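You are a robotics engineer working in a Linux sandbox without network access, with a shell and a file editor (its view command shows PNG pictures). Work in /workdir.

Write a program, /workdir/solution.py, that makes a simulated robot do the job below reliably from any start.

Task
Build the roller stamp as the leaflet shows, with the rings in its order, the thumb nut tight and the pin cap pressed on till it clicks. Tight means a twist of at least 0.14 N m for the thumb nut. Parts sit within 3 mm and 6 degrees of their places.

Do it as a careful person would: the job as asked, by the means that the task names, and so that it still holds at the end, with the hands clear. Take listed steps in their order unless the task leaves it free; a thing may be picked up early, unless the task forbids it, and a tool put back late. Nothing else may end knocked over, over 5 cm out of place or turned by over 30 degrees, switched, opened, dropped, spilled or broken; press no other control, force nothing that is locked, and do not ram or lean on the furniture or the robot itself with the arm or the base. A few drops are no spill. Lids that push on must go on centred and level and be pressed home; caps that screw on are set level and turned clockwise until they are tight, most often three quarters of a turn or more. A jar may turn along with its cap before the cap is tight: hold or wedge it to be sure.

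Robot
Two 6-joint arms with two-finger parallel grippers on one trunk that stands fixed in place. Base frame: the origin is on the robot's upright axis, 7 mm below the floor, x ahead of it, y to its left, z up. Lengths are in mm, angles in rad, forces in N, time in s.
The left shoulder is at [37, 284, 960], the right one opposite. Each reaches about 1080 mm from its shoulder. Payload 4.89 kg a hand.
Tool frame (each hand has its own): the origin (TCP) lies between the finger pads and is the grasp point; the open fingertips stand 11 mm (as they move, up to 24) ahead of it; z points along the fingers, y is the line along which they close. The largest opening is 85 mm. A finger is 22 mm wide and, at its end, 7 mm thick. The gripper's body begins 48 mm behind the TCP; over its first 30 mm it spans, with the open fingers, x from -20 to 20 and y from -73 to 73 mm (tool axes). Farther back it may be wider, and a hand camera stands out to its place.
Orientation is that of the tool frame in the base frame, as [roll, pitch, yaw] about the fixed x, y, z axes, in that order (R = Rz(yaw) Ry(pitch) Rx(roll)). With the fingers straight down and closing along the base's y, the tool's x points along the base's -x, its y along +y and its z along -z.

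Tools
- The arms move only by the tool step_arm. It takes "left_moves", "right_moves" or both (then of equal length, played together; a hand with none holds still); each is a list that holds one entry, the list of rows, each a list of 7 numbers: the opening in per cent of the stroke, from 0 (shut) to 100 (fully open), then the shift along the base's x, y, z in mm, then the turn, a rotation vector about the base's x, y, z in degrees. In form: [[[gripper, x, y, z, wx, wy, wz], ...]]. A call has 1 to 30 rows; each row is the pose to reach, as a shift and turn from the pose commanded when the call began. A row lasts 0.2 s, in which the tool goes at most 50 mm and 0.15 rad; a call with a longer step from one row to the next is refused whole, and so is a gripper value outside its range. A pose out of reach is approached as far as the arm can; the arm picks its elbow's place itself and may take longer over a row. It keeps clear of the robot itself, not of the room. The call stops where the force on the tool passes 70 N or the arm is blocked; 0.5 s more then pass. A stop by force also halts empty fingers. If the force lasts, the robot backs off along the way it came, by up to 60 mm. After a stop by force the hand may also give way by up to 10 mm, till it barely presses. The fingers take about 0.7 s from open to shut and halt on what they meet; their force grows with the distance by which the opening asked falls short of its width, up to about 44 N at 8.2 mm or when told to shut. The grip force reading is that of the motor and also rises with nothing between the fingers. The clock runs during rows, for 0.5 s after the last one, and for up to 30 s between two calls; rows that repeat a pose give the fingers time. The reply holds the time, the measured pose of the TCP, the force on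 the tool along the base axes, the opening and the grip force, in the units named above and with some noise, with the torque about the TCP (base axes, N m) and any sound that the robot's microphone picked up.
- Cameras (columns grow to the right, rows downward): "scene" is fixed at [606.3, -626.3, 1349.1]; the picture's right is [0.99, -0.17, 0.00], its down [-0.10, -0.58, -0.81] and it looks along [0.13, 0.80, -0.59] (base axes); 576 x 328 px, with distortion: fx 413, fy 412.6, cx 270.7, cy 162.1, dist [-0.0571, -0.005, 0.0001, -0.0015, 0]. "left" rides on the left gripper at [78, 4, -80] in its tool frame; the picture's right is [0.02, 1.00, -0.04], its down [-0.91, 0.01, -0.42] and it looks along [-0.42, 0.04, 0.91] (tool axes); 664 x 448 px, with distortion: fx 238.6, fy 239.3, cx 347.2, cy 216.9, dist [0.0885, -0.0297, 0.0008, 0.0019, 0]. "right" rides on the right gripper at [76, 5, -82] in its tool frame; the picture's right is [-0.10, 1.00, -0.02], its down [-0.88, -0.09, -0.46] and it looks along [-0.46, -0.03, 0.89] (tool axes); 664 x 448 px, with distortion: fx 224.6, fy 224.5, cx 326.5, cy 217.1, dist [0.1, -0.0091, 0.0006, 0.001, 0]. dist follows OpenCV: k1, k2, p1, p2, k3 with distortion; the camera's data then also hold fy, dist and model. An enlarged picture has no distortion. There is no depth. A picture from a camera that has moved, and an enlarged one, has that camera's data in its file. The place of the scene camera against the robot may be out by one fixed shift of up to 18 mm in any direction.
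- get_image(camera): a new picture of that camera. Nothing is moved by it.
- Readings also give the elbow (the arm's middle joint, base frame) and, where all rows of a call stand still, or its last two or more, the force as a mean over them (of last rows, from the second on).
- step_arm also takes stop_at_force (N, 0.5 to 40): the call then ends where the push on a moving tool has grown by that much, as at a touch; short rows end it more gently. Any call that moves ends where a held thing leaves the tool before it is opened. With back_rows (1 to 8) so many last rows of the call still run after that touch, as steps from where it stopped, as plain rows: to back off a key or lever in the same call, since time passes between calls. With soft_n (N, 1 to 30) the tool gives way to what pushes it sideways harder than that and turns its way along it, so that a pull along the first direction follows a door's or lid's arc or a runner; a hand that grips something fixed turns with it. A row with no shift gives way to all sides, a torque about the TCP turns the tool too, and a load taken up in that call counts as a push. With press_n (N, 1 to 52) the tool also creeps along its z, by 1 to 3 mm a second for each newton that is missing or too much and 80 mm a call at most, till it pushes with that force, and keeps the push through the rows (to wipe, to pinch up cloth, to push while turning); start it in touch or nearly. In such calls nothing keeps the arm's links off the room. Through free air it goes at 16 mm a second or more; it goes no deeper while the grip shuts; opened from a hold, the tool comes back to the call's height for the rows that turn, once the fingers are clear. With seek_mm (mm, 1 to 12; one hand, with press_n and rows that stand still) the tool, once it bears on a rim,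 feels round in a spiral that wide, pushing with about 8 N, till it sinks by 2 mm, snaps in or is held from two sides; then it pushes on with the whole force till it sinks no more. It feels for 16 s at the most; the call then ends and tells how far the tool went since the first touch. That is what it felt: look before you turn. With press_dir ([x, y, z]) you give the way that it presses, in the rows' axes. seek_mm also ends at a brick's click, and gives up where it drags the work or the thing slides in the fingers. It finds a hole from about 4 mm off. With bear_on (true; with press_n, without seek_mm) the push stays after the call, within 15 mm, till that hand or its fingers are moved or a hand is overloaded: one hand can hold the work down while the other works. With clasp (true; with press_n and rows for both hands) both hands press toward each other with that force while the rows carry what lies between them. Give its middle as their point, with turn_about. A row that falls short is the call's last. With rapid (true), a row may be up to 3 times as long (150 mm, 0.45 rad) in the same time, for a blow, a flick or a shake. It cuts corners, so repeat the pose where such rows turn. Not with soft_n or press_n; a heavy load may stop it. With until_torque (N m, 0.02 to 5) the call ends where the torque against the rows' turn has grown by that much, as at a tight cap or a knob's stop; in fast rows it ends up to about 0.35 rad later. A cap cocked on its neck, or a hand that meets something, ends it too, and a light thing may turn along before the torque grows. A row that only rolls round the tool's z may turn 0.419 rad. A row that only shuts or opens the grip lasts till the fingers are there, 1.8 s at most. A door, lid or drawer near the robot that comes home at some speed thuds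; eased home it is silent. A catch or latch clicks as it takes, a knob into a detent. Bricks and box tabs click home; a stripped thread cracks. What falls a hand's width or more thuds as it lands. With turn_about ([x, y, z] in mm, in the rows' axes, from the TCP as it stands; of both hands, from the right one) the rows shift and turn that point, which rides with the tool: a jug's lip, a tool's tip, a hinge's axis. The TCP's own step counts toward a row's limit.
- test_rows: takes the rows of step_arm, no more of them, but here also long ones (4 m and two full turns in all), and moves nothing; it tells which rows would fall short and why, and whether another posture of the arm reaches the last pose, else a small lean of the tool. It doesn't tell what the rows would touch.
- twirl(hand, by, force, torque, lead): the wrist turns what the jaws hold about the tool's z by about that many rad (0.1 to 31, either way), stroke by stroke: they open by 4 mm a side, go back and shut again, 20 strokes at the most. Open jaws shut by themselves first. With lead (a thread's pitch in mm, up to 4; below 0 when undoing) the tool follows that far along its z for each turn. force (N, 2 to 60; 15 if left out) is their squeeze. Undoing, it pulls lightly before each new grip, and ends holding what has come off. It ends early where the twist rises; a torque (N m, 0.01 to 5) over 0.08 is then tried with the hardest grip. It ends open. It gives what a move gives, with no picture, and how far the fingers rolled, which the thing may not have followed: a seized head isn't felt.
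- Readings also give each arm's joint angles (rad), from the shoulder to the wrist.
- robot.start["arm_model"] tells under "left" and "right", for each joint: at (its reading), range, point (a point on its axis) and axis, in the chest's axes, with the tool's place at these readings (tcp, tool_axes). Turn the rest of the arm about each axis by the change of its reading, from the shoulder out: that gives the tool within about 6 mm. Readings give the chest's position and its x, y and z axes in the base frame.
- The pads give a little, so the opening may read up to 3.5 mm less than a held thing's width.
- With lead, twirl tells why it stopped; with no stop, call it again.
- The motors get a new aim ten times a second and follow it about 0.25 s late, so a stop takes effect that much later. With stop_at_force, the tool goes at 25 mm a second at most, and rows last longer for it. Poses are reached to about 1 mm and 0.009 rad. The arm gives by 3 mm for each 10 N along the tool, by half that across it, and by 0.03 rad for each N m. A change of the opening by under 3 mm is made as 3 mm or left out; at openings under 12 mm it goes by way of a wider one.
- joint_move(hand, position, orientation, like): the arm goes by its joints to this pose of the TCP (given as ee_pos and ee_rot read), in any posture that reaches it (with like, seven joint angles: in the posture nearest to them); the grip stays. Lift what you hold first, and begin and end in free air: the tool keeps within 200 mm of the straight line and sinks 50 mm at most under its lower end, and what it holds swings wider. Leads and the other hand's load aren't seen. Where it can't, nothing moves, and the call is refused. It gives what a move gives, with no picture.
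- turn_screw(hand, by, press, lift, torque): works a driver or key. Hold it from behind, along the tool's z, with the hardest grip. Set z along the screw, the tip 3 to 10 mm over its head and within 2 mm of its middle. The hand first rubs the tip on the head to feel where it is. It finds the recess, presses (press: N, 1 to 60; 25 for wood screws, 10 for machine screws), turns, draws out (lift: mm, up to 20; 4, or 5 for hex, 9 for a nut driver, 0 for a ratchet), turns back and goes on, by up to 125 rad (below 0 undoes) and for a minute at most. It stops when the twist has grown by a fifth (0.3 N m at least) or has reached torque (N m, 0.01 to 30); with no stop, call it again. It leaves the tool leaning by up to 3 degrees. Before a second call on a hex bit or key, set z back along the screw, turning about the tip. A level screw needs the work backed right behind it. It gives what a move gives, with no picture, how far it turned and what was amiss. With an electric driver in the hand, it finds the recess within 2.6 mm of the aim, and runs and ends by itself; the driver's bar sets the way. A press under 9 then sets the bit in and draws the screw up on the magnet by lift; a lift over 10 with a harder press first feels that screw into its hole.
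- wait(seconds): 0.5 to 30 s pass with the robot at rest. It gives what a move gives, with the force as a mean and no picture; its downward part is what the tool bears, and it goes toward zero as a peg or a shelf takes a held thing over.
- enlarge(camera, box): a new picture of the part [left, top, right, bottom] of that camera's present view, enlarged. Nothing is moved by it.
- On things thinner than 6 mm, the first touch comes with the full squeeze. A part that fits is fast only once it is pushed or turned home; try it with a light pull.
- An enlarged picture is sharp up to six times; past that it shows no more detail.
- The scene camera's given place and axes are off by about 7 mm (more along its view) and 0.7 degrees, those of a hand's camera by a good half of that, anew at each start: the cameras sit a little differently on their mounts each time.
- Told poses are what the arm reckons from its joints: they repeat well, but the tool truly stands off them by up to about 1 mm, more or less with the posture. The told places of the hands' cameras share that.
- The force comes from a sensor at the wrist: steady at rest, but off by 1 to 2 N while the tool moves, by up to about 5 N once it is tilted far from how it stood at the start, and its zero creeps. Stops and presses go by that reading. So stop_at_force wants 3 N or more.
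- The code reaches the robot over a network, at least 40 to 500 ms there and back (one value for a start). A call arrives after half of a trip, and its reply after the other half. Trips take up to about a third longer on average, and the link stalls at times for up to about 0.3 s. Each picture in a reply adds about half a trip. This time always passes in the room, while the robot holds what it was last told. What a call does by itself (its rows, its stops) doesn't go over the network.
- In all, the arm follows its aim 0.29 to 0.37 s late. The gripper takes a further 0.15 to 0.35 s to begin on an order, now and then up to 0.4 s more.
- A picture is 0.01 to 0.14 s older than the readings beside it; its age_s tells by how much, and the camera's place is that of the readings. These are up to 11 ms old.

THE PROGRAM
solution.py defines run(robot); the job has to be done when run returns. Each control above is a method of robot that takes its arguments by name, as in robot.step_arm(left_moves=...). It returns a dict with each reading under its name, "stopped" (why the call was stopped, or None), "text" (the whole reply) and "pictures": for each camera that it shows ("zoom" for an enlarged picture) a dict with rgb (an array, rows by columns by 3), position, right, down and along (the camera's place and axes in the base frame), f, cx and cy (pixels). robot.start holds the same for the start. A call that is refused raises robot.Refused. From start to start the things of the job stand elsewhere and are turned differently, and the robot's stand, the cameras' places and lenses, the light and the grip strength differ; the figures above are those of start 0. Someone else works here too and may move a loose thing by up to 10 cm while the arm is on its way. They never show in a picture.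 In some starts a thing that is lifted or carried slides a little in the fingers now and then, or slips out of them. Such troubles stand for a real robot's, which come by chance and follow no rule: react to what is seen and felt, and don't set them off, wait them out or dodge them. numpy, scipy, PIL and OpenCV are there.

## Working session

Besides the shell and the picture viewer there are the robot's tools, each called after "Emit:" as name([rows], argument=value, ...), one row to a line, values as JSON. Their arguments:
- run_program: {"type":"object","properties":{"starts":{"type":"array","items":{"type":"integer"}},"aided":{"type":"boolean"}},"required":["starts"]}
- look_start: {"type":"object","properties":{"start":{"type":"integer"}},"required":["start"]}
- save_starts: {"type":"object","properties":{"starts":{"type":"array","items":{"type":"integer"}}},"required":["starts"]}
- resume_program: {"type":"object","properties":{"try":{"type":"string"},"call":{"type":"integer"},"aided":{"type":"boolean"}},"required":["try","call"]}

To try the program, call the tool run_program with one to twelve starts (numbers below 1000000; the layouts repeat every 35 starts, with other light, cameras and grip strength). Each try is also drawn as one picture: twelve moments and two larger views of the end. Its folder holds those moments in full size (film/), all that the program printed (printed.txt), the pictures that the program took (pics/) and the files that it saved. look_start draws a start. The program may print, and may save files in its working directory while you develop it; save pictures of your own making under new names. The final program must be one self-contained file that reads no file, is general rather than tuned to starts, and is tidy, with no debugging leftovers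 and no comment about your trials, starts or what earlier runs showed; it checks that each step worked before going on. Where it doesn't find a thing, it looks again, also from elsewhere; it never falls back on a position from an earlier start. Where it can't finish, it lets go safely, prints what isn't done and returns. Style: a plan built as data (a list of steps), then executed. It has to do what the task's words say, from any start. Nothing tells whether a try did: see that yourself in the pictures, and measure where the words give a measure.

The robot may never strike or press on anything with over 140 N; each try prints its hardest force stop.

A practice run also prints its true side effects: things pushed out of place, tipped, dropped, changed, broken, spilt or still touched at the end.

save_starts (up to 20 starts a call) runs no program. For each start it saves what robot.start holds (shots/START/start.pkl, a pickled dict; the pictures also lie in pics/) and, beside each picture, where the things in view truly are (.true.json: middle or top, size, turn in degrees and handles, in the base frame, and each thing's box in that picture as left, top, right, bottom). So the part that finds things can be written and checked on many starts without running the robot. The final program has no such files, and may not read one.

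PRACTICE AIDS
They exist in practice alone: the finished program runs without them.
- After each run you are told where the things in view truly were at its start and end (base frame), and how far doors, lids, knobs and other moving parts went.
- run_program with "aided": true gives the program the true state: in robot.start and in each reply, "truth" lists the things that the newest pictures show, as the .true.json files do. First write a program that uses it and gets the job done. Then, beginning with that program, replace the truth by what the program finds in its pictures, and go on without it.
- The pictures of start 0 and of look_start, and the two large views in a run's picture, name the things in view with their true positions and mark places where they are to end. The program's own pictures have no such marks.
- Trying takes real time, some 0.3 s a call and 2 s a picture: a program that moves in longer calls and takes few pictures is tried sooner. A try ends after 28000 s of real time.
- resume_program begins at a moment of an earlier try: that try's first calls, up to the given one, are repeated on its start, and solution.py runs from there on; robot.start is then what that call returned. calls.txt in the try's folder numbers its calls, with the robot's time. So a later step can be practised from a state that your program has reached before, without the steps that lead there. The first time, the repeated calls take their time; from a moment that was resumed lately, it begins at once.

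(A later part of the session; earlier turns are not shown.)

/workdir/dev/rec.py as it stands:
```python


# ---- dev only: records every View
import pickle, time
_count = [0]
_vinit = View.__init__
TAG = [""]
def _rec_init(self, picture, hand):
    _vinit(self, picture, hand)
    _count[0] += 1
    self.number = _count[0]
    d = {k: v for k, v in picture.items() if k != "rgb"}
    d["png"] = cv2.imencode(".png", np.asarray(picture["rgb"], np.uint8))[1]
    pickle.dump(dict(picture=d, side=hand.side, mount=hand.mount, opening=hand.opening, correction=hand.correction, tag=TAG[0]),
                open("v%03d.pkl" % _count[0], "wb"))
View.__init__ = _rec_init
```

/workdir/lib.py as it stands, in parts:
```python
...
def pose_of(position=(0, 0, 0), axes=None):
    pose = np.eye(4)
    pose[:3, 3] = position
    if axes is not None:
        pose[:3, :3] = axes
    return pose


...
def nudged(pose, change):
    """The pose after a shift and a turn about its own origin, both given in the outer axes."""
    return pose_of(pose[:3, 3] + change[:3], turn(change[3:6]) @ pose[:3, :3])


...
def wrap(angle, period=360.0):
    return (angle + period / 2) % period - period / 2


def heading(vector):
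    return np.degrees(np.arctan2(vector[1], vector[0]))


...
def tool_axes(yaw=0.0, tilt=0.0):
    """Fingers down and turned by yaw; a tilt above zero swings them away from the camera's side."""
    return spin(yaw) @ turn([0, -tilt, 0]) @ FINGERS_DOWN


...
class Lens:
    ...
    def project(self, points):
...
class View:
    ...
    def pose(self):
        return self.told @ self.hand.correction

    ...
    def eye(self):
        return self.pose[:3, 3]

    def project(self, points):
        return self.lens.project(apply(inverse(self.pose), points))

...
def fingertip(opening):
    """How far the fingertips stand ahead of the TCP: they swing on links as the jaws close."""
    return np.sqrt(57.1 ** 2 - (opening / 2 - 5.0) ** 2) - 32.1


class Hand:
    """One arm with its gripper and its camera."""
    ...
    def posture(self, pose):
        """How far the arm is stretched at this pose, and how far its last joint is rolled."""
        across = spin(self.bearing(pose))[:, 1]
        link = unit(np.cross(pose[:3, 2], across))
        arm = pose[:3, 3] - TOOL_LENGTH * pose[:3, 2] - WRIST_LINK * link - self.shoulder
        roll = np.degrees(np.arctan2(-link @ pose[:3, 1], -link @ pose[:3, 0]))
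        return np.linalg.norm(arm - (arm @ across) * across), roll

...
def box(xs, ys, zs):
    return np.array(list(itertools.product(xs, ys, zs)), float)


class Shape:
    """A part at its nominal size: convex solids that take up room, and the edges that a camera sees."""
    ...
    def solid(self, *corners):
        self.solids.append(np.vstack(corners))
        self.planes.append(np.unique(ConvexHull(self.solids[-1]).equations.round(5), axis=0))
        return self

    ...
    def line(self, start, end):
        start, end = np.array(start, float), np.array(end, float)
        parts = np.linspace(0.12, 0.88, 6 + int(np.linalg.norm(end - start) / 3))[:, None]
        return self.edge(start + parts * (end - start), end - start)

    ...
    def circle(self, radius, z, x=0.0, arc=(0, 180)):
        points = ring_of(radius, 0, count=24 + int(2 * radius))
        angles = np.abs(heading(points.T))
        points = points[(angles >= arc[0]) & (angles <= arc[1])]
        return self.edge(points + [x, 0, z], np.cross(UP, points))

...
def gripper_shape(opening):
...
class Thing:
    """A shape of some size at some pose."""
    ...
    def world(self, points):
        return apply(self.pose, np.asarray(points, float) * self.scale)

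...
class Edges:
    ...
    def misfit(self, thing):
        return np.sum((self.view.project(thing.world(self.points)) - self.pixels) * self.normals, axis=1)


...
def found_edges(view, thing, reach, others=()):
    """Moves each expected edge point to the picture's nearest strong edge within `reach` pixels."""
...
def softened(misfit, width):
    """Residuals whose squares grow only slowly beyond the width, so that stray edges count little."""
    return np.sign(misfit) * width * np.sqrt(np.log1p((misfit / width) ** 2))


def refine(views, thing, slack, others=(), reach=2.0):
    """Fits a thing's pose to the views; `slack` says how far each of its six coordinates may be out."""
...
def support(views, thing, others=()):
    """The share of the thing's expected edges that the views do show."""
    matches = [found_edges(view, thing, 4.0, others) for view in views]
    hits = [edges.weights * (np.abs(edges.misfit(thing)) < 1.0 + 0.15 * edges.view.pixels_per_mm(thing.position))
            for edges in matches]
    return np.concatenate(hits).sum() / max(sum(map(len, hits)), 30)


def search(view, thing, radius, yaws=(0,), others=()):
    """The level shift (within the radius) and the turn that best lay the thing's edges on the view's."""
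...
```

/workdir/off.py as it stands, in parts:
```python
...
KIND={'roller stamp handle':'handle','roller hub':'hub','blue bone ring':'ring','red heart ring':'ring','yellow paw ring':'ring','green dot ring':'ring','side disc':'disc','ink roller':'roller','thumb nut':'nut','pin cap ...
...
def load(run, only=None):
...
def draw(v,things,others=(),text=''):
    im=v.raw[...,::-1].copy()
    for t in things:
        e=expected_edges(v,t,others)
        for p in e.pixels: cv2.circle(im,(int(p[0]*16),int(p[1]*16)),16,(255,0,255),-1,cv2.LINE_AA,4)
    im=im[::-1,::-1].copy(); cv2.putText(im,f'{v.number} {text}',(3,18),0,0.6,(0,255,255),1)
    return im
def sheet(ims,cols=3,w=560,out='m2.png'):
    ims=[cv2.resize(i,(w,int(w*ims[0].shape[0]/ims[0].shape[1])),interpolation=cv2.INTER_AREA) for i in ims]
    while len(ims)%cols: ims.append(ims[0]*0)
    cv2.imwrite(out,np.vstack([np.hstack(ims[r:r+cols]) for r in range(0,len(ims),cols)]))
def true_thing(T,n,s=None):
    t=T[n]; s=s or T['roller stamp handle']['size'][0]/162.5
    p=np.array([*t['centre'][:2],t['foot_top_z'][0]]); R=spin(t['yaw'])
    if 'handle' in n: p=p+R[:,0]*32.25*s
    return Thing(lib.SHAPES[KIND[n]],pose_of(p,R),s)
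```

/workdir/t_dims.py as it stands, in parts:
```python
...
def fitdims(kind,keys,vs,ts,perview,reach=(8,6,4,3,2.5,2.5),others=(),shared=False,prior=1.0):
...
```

Emit:
run_program(starts=[2,24], aided=true)

```text
start 2: the program ran to its end; ended at 101 s after 83 calls; force stops 0; side effects: none; picture: runs/007_start2/film.png
truly, at the start (base frame, mm): roller stamp handle middle [777.0, 71.0, 790.0], turned -104.0 degrees; roller hub middle [806.0, -45.0, 775.0], turned 115.0 degrees; blue bone ring middle [676.0, -72.0, 755.0], turned -17.0 degrees; red heart ring middle [839.0, -130.0, 755.0], turned -157.0 degrees; yellow paw ring middle [848.0, 191.0, 755.0], turned -116.0 degrees; green dot ring middle [862.0, 97.0, 755.0], turned -172.0 degrees; side disc middle [774.0, -221.0, 754.0], turned 57.0 degrees; ink roller middle [694.0, -137.0, 776.0], turned 100.0 degrees; thumb nut middle [625.0, 115.0, 757.0], turned -90.0 degrees; pin cap middle [742.0, 233.0, 757.0], turned -179.0 degrees; battery lamp middle [679.0, 277.0, 784.0], turned -83.0 degrees
truly, at the end (base frame, mm): roller stamp handle middle [777.0, 71.0, 790.0], turned -104.0 degrees; roller hub middle [806.0, -45.0, 775.0], turned 115.0 degrees; blue bone ring middle [676.0, -72.0, 755.0], turned -17.0 degrees; red heart ring middle [839.0, -130.0, 755.0], turned -157.0 degrees; yellow paw ring middle [848.0, 191.0, 755.0], turned -116.0 degrees; green dot ring middle [862.0, 97.0, 755.0], turned -172.0 degrees; side disc middle [774.0, -221.0, 754.0], turned 57.0 degrees; ink roller middle [694.0, -137.0, 776.0], turned 100.0 degrees; thumb nut middle [625.0, 115.0, 757.0], turned -90.0 degrees; pin cap middle [742.0, 233.0, 757.0], turned -179.0 degrees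; battery lamp middle [679.0, 277.0, 784.0], turned -83.0 degrees; light box lid middle [846.0, 298.0, 764.0], turned -92.0 degrees; yellow baby t-shirt middle [800.0, -413.0, 772.0], its own corners (two of the hem, then the upper outer ends) [[772.0, -460.0, 751.0], [742.0, -399.0, 751.0], [771.0, -365.0, 751.0], [865.0, -493.0, 751.0]], the middle of its top edge [792.0, -384.0, 780.0], 28% lying open; light box case middle [836.0, 473.0, 795.0], turned -109.0 degrees; leaflet middle [1041.0, 1.0, 887.0], turned -92.0 degrees
left 85 85.1 [85.1, 85.1, 85.1] 0.0
left 50 50.4 [50.4, 50.4, 50.4] 0.0
left 20 20.4 [20.4, 20.4, 20.4] 0.0
left 0 0.0 [0.0, 0.0, 0.0] 18.4
right 85 85.1 [85.1, 85.1, 85.1] 0.0
right 50 50.1 [50.1, 50.1, 50.1] 0.1
right 20 19.9 [19.9, 19.9, 19.9] 0.0
right 0 0.0 [0.0, 0.0, 0.0] 17.9
[[-9.99992139e-01 -2.58786946e-03  3.00411081e-03  6.50500000e+02]
 [-2.59263902e-03  9.99995383e-01 -1.58486963e-03 -1.00300000e+02]
 [-2.99999550e-03 -1.59264575e-03 -9.99994232e-01  9.00100000e+02]
 [ 0.00000000e+00  0.00000000e+00  0.00000000e+00  1.00000000e+00]] 85.1
[[ 1.79631146e-03 -9.99998207e-01  5.99837882e-04  6.50200000e+02]
 [-9.99990387e-01 -1.79869612e-03 -3.99891758e-03 -1.00700000e+02]
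 [ 3.99998933e-03 -5.92648814e-04 -9.99991824e-01  9.00300000e+02]
 [ 0.00000000e+00  0.00000000e+00  0.00000000e+00  1.00000000e+00]] 85.1
[[ 4.79624845e-03  9.99982130e-01 -3.56862325e-03  6.49300000e+02]
 [ 9.99975998e-01 -4.77831450e-03  5.01712083e-03 -9.99000000e+01]
 [ 4.99997917e-03 -3.59260095e-03 -9.99981047e-01  8.99500000e+02]
 [ 0.00000000e+00  0.00000000e+00  0.00000000e+00  1.00000000e+00]] 30.5

start 24: the program ran to its end; ended at 118 s after 83 calls; force stops 0; side effects: none; picture: runs/007_start24/film.png
truly, at the start (base frame, mm): roller stamp handle middle [764.0, -36.0, 779.0], turned 168.0 degrees; roller hub middle [738.0, 97.0, 765.0], turned 60.0 degrees; red heart ring middle [758.0, -228.0, 746.0], turned 62.0 degrees; green dot ring middle [635.0, -59.0, 746.0], turned -120.0 degrees; yellow paw ring middle [784.0, -128.0, 746.0], turned -177.0 degrees; blue bone ring middle [870.0, 92.0, 746.0], turned 123.0 degrees; side disc middle [628.0, -140.0, 744.0], turned 27.0 degrees; ink roller middle [845.0, -140.0, 766.0], turned 101.0 degrees; thumb nut middle [722.0, 188.0, 747.0], turned -1.0 degrees; pin cap middle [632.0, 186.0, 747.0], turned -138.0 degrees; battery lamp middle [652.0, 277.0, 774.0], turned -49.0 degrees; light box lid middle [828.0, 231.0, 754.0], turned -89.0 degrees; yellow baby t-shirt middle [762.0, -448.0, 762.0], its own corners (two of the hem, then the upper outer ends) [[730.0, -493.0, 741.0], [705.0, -430.0, 741.0], [737.0, -398.0, 741.0], [821.0, -533.0, 741.0]], the middle of its top edge [757.0, -419.0, 770.0], 28% lying open; light box case middle [806.0, 417.0, 784.0], turned -97.0 degrees
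truly, at the end (base frame, mm): roller stamp handle middle [764.0, -36.0, 779.0], turned 168.0 degrees; roller hub middle [738.0, 97.0, 765.0], turned 60.0 degrees; red heart ring middle [758.0, -228.0, 746.0], turned 62.0 degrees; green dot ring middle [635.0, -59.0, 746.0], turned -120.0 degrees; yellow paw ring middle [784.0, -128.0, 746.0], turned -177.0 degrees; blue bone ring middle [870.0, 92.0, 746.0], turned 123.0 degrees; side disc middle [628.0, -140.0, 744.0], turned 27.0 degrees; ink roller middle [845.0, -140.0, 766.0], turned 101.0 degrees; thumb nut middle [722.0, 188.0, 747.0], turned -1.0 degrees; pin cap middle [632.0, 186.0, 747.0], turned -138.0 degrees; battery lamp middle [652.0, 277.0, 774.0], turned -49.0 degrees; light box lid middle [828.0, 231.0, 754.0], turned -89.0 degrees; light box case middle [806.0, 417.0, 784.0], turned -97.0 degrees; leaflet middle [1024.0, -47.0, 869.0], turned -99.0 degrees; yellow baby t-shirt middle [762.0, -448.0, 762.0], its own corners (two of the hem, then the upper outer ends) [[730.0, -493.0, 741.0], [705.0, -430.0, 741.0], [737.0, -398.0, 741.0], [821.0, -533.0, 741.0]], the middle of its top edge [757.0, -419.0, 770.0], 28% lying open; red kennel layer middle [764.0, 563.0, 783.0], turned -89.0 degrees
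left 85 85.2 [85.2, 85.2, 85.2] 0.0
left 50 50.4 [50.4, 50.4, 50.4] 0.0
left 20 20.4 [20.4, 20.4, 20.4] 0.0
left 0 0.0 [0.0, 0.0, 0.0] 27.6
right 85 85.2 [85.2, 85.2, 85.2] 0.0
right 50 50.4 [50.4, 50.4, 50.4] 0.1
right 20 19.9 [19.9, 19.9, 19.9] 0.1
right 0 0.0 [0.0, 0.0, 0.0] 28.3
[[-9.99999917e-01  4.07346327e-04  2.41415291e-07  6.50100000e+02]
 [ 4.07346399e-04  9.99999741e-01  5.92653506e-04 -9.98000000e+01]
 [ 0.00000000e+00  5.92653555e-04 -9.99999824e-01  9.00100000e+02]
 [ 0.00000000e+00  0.00000000e+00  0.00000000e+00  1.00000000e+00]] 85.2
[[ 3.79631008e-03 -9.99992623e-01 -5.85056655e-04  6.50300000e+02]
 [-9.99990794e-01 -3.79513171e-03 -2.00223380e-03 -1.00000000e+02]
 [ 1.99999867e-03  5.92652370e-04 -9.99997824e-01  9.00200000e+02]
 [ 0.00000000e+00  0.00000000e+00  0.00000000e+00  1.00000000e+00]] 85.2
[[ 1.79630337e-03  9.99991901e-01  3.60162160e-03  6.49700000e+02]
 [ 9.99985887e-01 -1.81427736e-03  4.99348527e-03 -9.95000000e+01]
 [ 4.99997917e-03  3.59260095e-03 -9.99981047e-01  9.00300000e+02]
 [ 0.00000000e+00  0.00000000e+00  0.00000000e+00  1.00000000e+00]] 30.0
```

```bash
cd /workdir
python - <<'E'
from off import *
views,hands,T=load('runs/007_start24')
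hands['left'].correction=nudged(np.eye(4),[4.52,-3.72,-2.,-0.21,-0.21,-0.52])
hands['right'].correction=nudged(np.eye(4),[-0.64,0.46,-9.3,-0.36,0.32,-0.46])
ims=[]
for i in (1,2,6,8,9,13,16,17,18):
    v=views[i]; v.raw=(255*(v.raw/255)**0.55).astype(np.uint8)
    th=Thing(gripper_shape(v.opening),v.tool)
    if i>=16: th=Thing(gripper_shape((85,85,30)[i-16]),pose_of([650,-100,900],tool_axes((0,90,-90)[i-16])))
    for s in th.shape.solids:
        if v.lens.dist.any() or i>=16:
            P=np.vstack([s+(np.roll(s,k,0)-s)*a for k in range(1,8) for a in (0,.25,.5)])
            cv2.polylines(v.raw,[cv2.convexHull(v.project(th.world(P)).astype(np.int32))],True,(255,0,255),1) if len(s)<20 or i>=16 else None
    if i<16:
        for s in th.shape.solids[0:5:4]:
            for p in v.project(th.world(s)): cv2.circle(v.raw,tuple(p.astype(int)),2,(255,255,0),-1)
    ims.append(draw(v,[]))
sheet(ims,3,600)
E
```

```text
(no output)
```

View /workdir/m2.png

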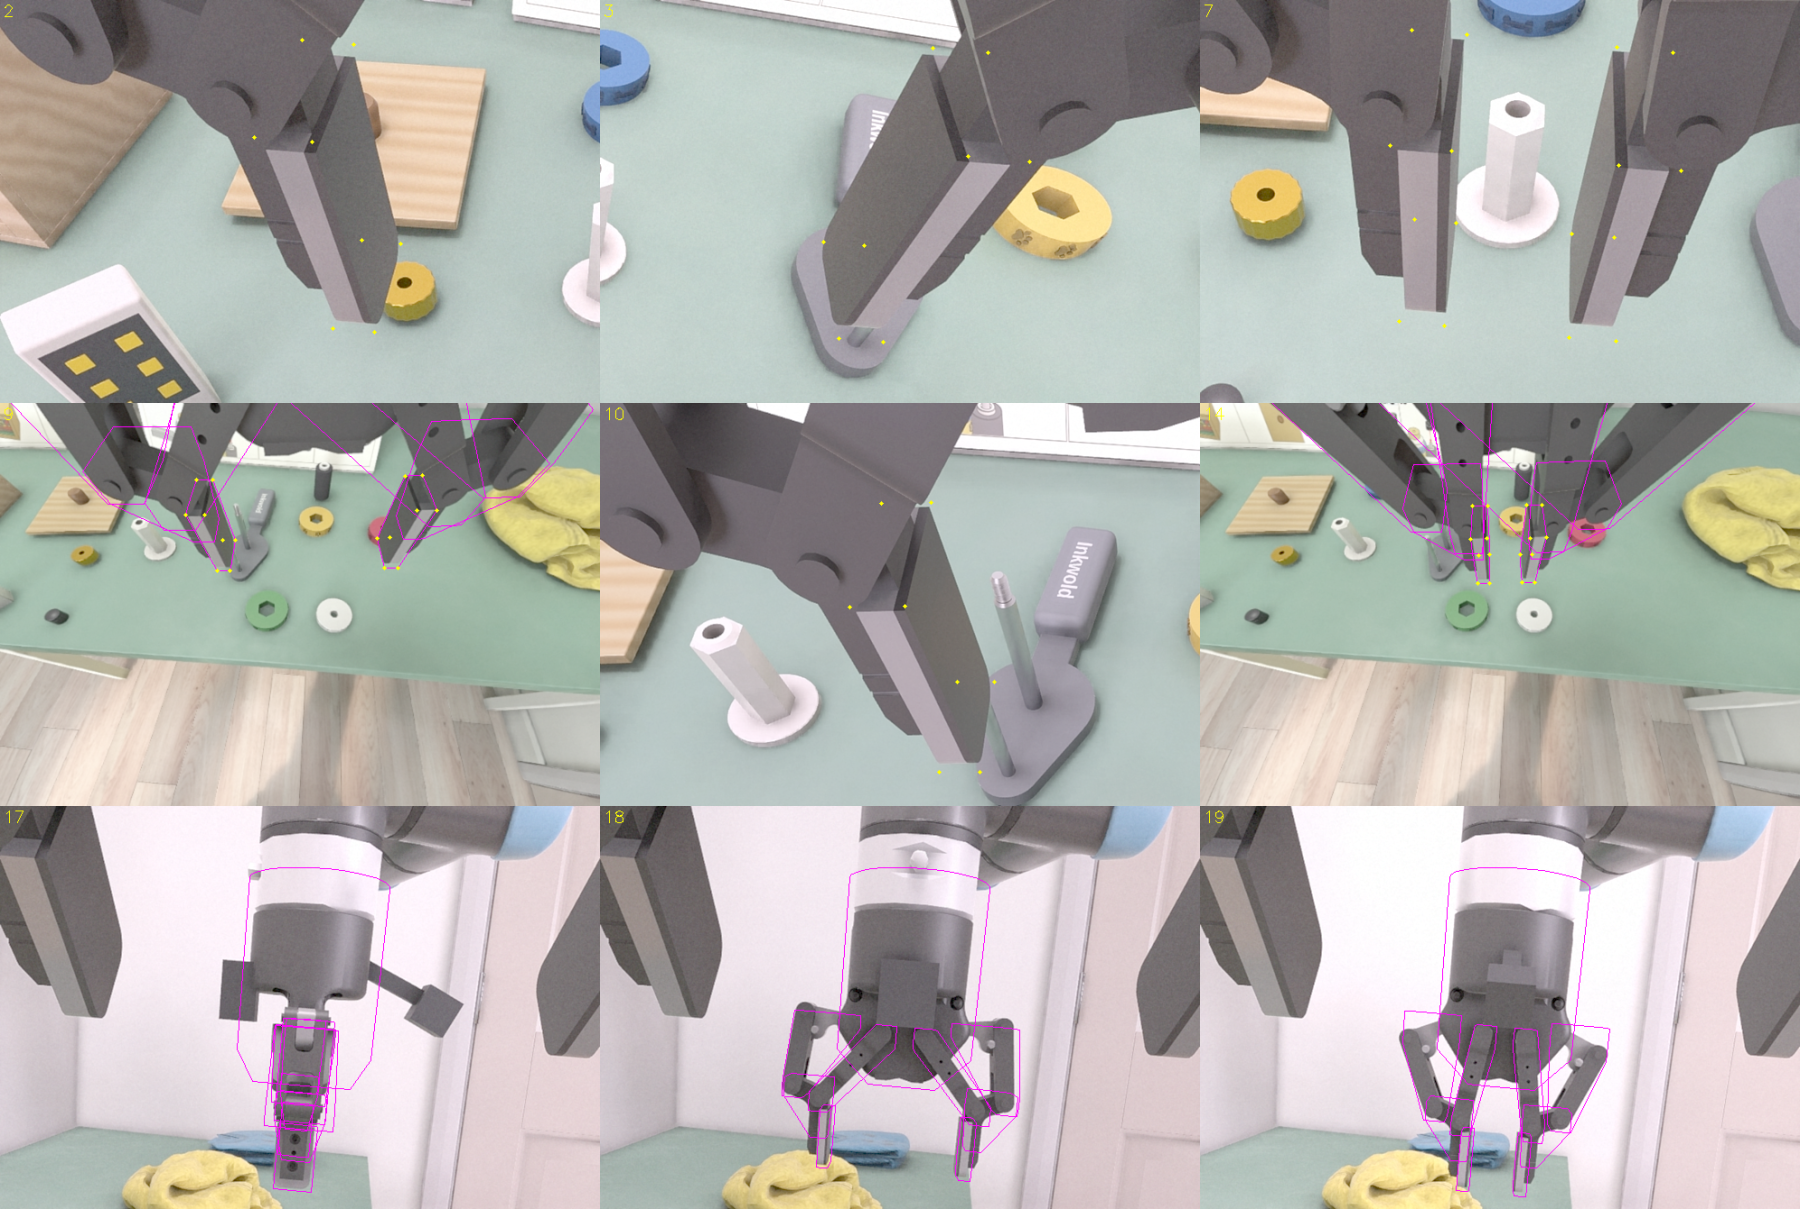

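```bash
cd /workdir; cat > t_pad.py <<'E'
from off import *
from scipy.spatial import cKDTree
import sys
PD=dict(dg=0.0,dt=-1.0,r=1.3,th=7.5,c=7.0,xt=8.0,L=37.5,dg50=0.,dt50=0.,dg20=0.,dt20=0.,lean=0.)
def pads(w,D):
    k='' if w>70 else '50' if w>35 else '20'
    g=w/2+D['dg']+(D['dg'+k] if k else 0); t=fingertip(w)+D['dt']+(D['dt'+k] if k else 0); r,th,c,xt,L=(D[k] for k in('r','th','c','xt','L'))
    S=Shape()
    for s in(1,-1):
        def l(a,b): S.line(*[(p[0],s*(g+p[1]+D['lean']*p[2]/57.3),t+p[2]) for p in(a,b)])
        l((11,r,-L),(11,r,-c)); l((11,th,-L),(11,th,-c)); l((11,r,-L),(11,th,-L)); l((xt,0,0),(xt,th,0)); l((-11,0,-L),(-11,0,-c)); l((-xt,0,0),(xt,0,0)); l((-11,0,-L),(-11,2,-L)); l((-11,0,-L),(11,0,-L)); l((11,r,-c),(xt,r,0))
        S.solid(box((-7,7),(s*(g+.1),s*(g+th)),(t-L+1,t-1)))
    return S
lib.gripper_shape=lambda w:Shape()
M={('2','left'):[0.74,2.33,8.92,0.21,0.28,-0.76],('2','right'):[-4.61,-2.73,1.99,0.04,0.54,-0.68],('24','left'):[4.52,-3.72,-2.,-0.21,-0.21,-0.52],('24','right'):[-0.64,0.46,-9.3,-0.36,0.32,-0.46]}
G=[]
for st in('2','24'):
    views,hands,T=load('runs/007_start'+st)
    for s,h in hands.items():
        vs=[v for v in views if v.hand is h and v.tag=='pads' and not v.lens.dist.any() and v.opening>10]
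        for v in vs: v.rgb=255*(v.rgb/255)**.6
        G.append((h,vs,np.array(M[st,s])))
X=np.array([g[2] for g in G]); X0=X.copy(); keys=list(PD); n=len(keys); D=dict(PD)
for rc in(14,10,8,6,4,3,2.5,2.5):
    ms=[]
    for (h,vs,_),x in zip(G,X):
        h.correction=nudged(np.eye(4),x)
        for v in vs:
            t=Thing(pads(v.opening,D),v.tool); e=found_edges(v,t,rc); J=[]
            for k in keys:
                p=pads(v.opening,{**D,k:D[k]+1e-4}).points; J.append(np.clip((p[cKDTree(p).query(e.points)[1]]-e.points)/1e-4,-3,3))
            ms.append((t,e,np.array(J)))
    def res(x):
        for i,(h,vs,_) in enumerate(G): h.correction=nudged(np.eye(4),X[i]+x[n+6*i:n+6*i+6])
        out=[softened(replace(e,points=e.points+np.tensordot(x[:n],J,1)).misfit(t),rc/4)*e.weights for t,e,J in ms]
        return np.concatenate(out+[((X+x[n:].reshape(-1,6)-X0)*[1,1,1,4,4,4]).ravel()*.5,x[:n]*(rc/2)])
    x=least_squares(res,np.zeros(n+X.size),max_nfev=15).x; res(x); X+=x[n:].reshape(-1,6)
    for k,d in zip(keys,x): D[k]+=d
print({k:round(float(v),2) for k,v in D.items()}); print([round(float(np.median(np.abs(e.misfit(t)))),2) for t,e,J in ms])
for (h,_,_),d in zip(G,X-X0): print(h.mount[:3,:3]@d[:3],h.mount[:3,:3]@d[3:])
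print(X)
ims=[]
for v in [G[2][1][0],G[3][1][4],G[0][1][1]]:
    v.raw=(255*(v.raw/255)**0.55).astype(np.uint8); ims.append(draw(v,[Thing(pads(v.opening,D),v.tool)]))
sheet(ims,3,600)
E
python t_pad.py
```

```text
{'dg': 0.19, 'dt': -0.24, 'r': 1.56, 'th': 6.64, 'c': 3.41, 'xt': 8.57, 'L': 37.51, 'dg50': -0.15, 'dt50': -0.34, 'dg20': -0.16, 'dt20': -0.55, 'lean': -0.02}
[0.23, 0.29, 0.29, 0.35, 0.53, 0.34, 0.34, 0.39, 0.64, 1.0, 0.2, 0.29, 0.12, 0.14, 0.31, 0.24, 0.27, 0.26, 0.24, 1.24]
[-0.5   0.9   0.85] [-0.07 -0.1   0.63]
[-0.03  2.3   0.41] [ 0.26 -0.14  0.8 ]
[ 1.15  0.04 -1.75] [-0.29 -0.09  0.4 ]
[-0.15  1.03 -0.13] [-0.04  0.04  0.68]
[[ 1.67  2.45  9.87  0.15  0.07 -0.16]
 [-2.31 -2.9   2.35 -0.1  -0.05 -0.08]
 [ 4.62 -3.85 -4.08 -0.32 -0.16 -0.03]
 [ 0.39  0.63 -9.34 -0.33  0.04  0.16]]
```

View /workdir/m2.png

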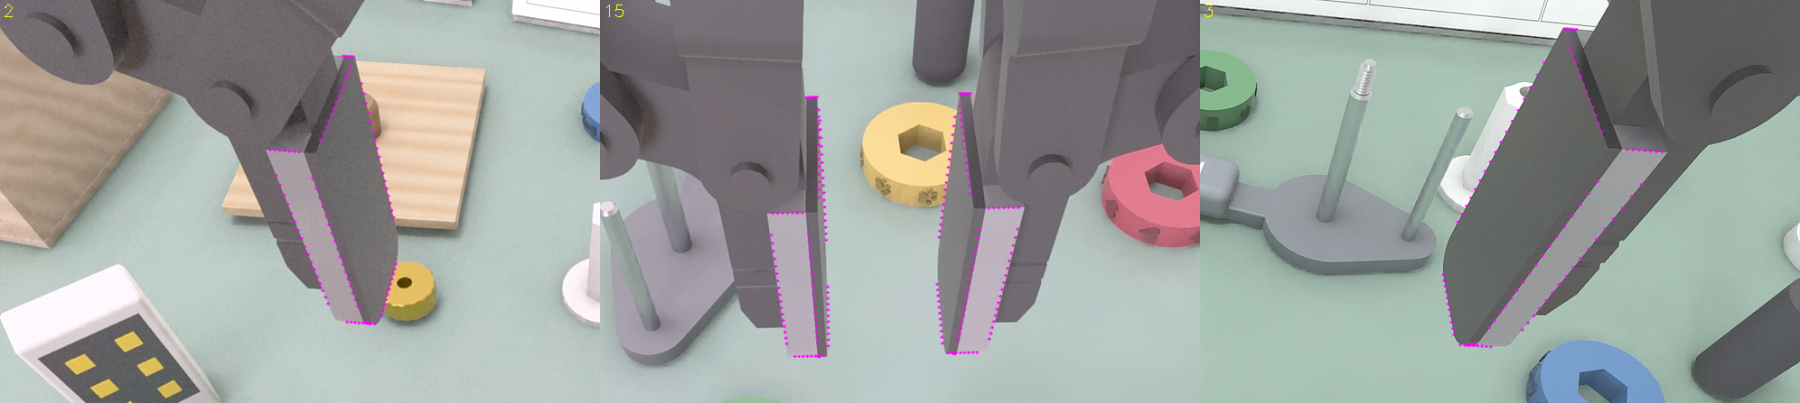

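```bash
cd /workdir; sed -i "s/c=7.0,xt=8.0,L=37.5/xt=9.5,L=37.5/; s/r,th,c,xt,L=(D\[k\] for k in('r','th','c','xt','L'))/c=8;r,th,xt,L=(D[k] for k in('r','th','xt','L'))/; s/; l((11,r,-c),(xt,r,0))//; s/dt=-1.0,r=1.3,th=7.5/dt=-0.3,r=1.5,th=6.6/" t_pad.py; python t_pad.py; cat >> t_pad.py <<'E'
import importlib
for i,(st,s) in enumerate(M):
    views,hands,T=load('runs/006_start'+st); h=hands[s]; h.correction=nudged(np.eye(4),X[i])
    vs=[v for v in views if v.hand is h and v.tag.startswith('cal')]
    ring=true_thing(T[0],vs[0].tag[4:])
    ts=[refine([v],search(v,ring,14),[20,20,20,2,2,30]) for v in vs]
    print(st,s,ring.scale); print(np.array([[*(t.position-ring.position),*(t.pose[:2,2]*57.3)] for t in ts]).T)
E
python t_pad.py | tail -24
```

```text
{'dg': 0.22, 'dt': -0.07, 'r': 1.56, 'th': 6.64, 'xt': 8.55, 'L': 37.56, 'dg50': -0.15, 'dt50': -0.33, 'dg20': -0.17, 'dt20': -0.55, 'lean': 0.01}
[0.16, 0.23, 0.23, 0.28, 0.45, 0.3, 0.37, 0.32, 0.66, 0.9, 0.14, 0.16, 0.11, 0.08, 0.25, 0.18, 0.2, 0.16, 0.13, 1.24]
[-0.5   0.89  0.93] [-0.07 -0.07  0.62]
[0.01 2.19 0.52] [ 0.24 -0.14  0.75]
[ 1.17  0.02 -1.64] [-0.3  -0.09  0.39]
[-0.19  1.01 -0.1 ] [-0.04  0.1   0.68]
[[ 1.67  2.42  9.95  0.17  0.07 -0.17]
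 [-2.42 -2.98  2.43 -0.1  -0.01 -0.11]
 [ 4.61 -3.92 -4.   -0.32 -0.15 -0.04]
 [ 0.38  0.65 -9.29 -0.27  0.04  0.16]]
2 left 1.0707692307692307
[[-0.39 -0.32 -0.22 -1.07 -0.8  -1.72 -0.83 -1.09 -0.65]
 [-0.08 -0.53  0.01 -0.1  -0.49 -0.73 -0.08 -0.72 -0.08]
 [ 0.42  0.35  0.21  0.29  0.31  0.51 -0.17  0.04  0.35]
 [-0.21 -0.08  0.01 -0.05 -0.18  0.07  0.13  0.14 -0.01]
 [ 0.01  0.11  0.11 -0.03  0.21 -0.02 -0.09 -0.01 -0.04]]
2 right 1.0707692307692307
[[ 0.34  0.35  0.33 -0.22  0.69 -0.47  0.04  0.17  0.01]
 [-0.36 -0.29  0.49 -0.75 -0.11 -0.78 -0.51 -0.33 -0.06]
 [-0.33 -0.25  0.41  0.23 -1.37 -1.05 -0.38 -0.11 -0.59]
 [-0.2  -0.33 -0.28 -0.24  0.26 -0.07 -0.   -0.08 -0.21]
 [ 0.07  0.33  0.16  0.21 -0.02  0.31  0.13  0.23  0.06]]
24 left 1.0523076923076924
[[-0.11  0.34  0.63 -0.51 -0.3  -1.12 -0.81 -0.41 -0.36]
 [-0.06 -0.83 -0.49  0.12 -0.36 -1.07 -1.1  -1.56 -0.25]
 [ 0.75  0.82  0.67  0.77  0.83  0.59  0.92  0.92  1.09]
 [-0.13 -0.15 -0.23 -0.11 -0.04  0.05  0.09  0.02 -0.11]
 [ 0.06  0.1   0.1  -0.09 -0.46  0.08 -0.04  0.21 -0.  ]]
24 right 1.0523076923076924
[[-1.36 -0.88 -0.84 -1.55 -1.13 -1.31 -0.91 -0.53 -1.22]
 [ 0.14  0.75  0.71  0.26  0.21 -0.38 -0.24  0.04  0.04]
 [-0.75 -0.53 -0.72 -0.8  -0.38 -0.8  -0.54 -0.91 -0.43]
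 [ 0.12  0.12  0.09  0.1   0.2   0.06 -0.08  0.01  0.1 ]
 [ 0.1   0.04  0.    0.07 -0.35  0.14  0.13  0.01  0.07]]
```

```bash
cd /workdir
cat > t_geom.py <<'E'
from t_dims import *
C={('2','left'):[1.67,2.42,9.95,0.17,0.07,-0.17],('2','right'):[-2.42,-2.98,2.43,-0.1,-0.01,-0.11],('24','left'):[4.61,-3.92,-4.,-0.32,-0.15,-0.04],('24','right'):[0.38,0.65,-9.29,-0.27,0.04,0.16]}
DZ={('2','left'):.25,('2','right'):-.35,('24','left'):.8,('24','right'):-.65}
K=dict(hub='hub_r hub_f hub_hex hub_c hub_h hub_b',disc='disc_r disc_h',nut='nut_r nut_h nut_b',roller='rol_r rol_0 rol_1 rol_c rol_h',cap='cap_r cap_1',handle='pl_r pl_s pl_h pin_x ax_r pin_r')
ims=[]
for st in('2','24'):
    views,hands,T=load('runs/006_start'+st)
    for s,h in hands.items(): h.correction=nudged(np.eye(4),C[st,s])
    for n,k in KIND.items():
        vs=[v for v in views if v.tag=='geom '+n]
        if not vs or k not in sys.argv[1:]: continue
        t=true_thing(T[0],n); t.pose[2,3]+=DZ[st,vs[0].hand.side]
        t=refine(vs,t,[3,3,0,0,0,5],reach=2.5)
        ts=fitdims(k,K[k].split(),vs,[t]*len(vs),[.4,.4,.3,.1,.1,.1],reach=(12,8,6,4,3,2.5),shared=True,prior=3)
        print('   ',ts[0].position-true_thing(T[0],n).position,wrap(heading(ts[0].pose[:3,0])-T[0][n]['yaw']).round(1),[round(float(support([v],t)),2) for v,t in zip(vs,ts)])
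        if st=='24': ims+=[draw(v,[t]) for v,t in list(zip(vs,ts))[(slice(2,6) if k=='handle' else slice(1,2))]]
        pickle.dump([t.pose for t in ts],open(f'/tmp/{k}{st}.pkl','wb'))
sheet(ims,3,600)
E
python t_geom.py hub disc nut roller cap handle
```

```text
handle {'pl_r': 27.04, 'pl_s': 13.03, 'pl_h': 7.56, 'pin_x': 37.67, 'ax_r': 3.98, 'pin_r': 2.99}
    [-0.01  0.31  0.36] 0.0 [0.97, 0.97, 0.92, 1.0, 0.95, 0.96, 0.77, 0.87]
hub {'hub_r': 20.1, 'hub_f': 3.16, 'hub_hex': 18.12, 'hub_c': 45.81, 'hub_h': 47.83, 'hub_b': 4.29}
    [ 0.17 -0.52 -0.31] 0.5 [0.37, 1.0, 0.55, 0.32]
disc {'disc_r': 20.3, 'disc_h': 7.27}
    [ 1.28 -0.92 -0.21] 14.5 [0.93, 1.0, 0.38, 0.46]
roller {'rol_r': 12.2, 'rol_0': 0.57, 'rol_1': 46.52, 'rol_c': 7.1, 'rol_h': 49.57}
    [ 1.4  -0.58 -0.16] 72.7 [0.86, 0.81, 0.35, 0.71]
nut {'nut_r': 13.06, 'nut_h': 13.37, 'nut_b': 3.46}
    [ 0.37 -0.25  0.25] -6.2 [0.65, 0.7, 0.42, 0.27]
cap {'cap_r': 7.84, 'cap_1': 11.65}
    [ 0.52 -0.    0.13] 10.5 [0.4, 0.34, 0.43, 0.0]
handle {'pl_r': 27.07, 'pl_s': 13.09, 'pl_h': 6.98, 'pin_x': 37.69, 'ax_r': 3.98, 'pin_r': 2.97}
    [ 1.41  0.63 -0.65] 0.2 [0.96, 0.96, 0.97, 0.97, 0.98, 0.99, 0.94, 0.98]
hub {'hub_r': 20.08, 'hub_f': 3.1, 'hub_hex': 18.17, 'hub_c': 45.69, 'hub_h': 47.74, 'hub_b': 4.26}
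    [ 0.25 -0.77  0.84] 0.3 [0.46, 0.98, 0.99, 0.92]
disc {'disc_r': 20.08, 'disc_h': 7.2}
    [-0.73  0.61 -0.54] -36.0 [1.0, 1.0, 1.0, 1.0]
roller {'rol_r': 12.06, 'rol_0': 2.64, 'rol_1': 46.03, 'rol_c': 7.06, 'rol_h': 49.03}
    [-0.15  0.38 -0.59] -30.4 [0.91, 0.86, 0.92, 0.95]
nut {'nut_r': 12.88, 'nut_h': 13.25, 'nut_b': 3.33}
    [-0.01 -0.23  0.83] 63.9 [0.55, 0.74, 0.75, 0.66]
cap {'cap_r': 7.72, 'cap_1': 11.47}
    [0.87 0.08 0.79] -22.0 [0.64, 0.77, 0.84, 0.91]
```

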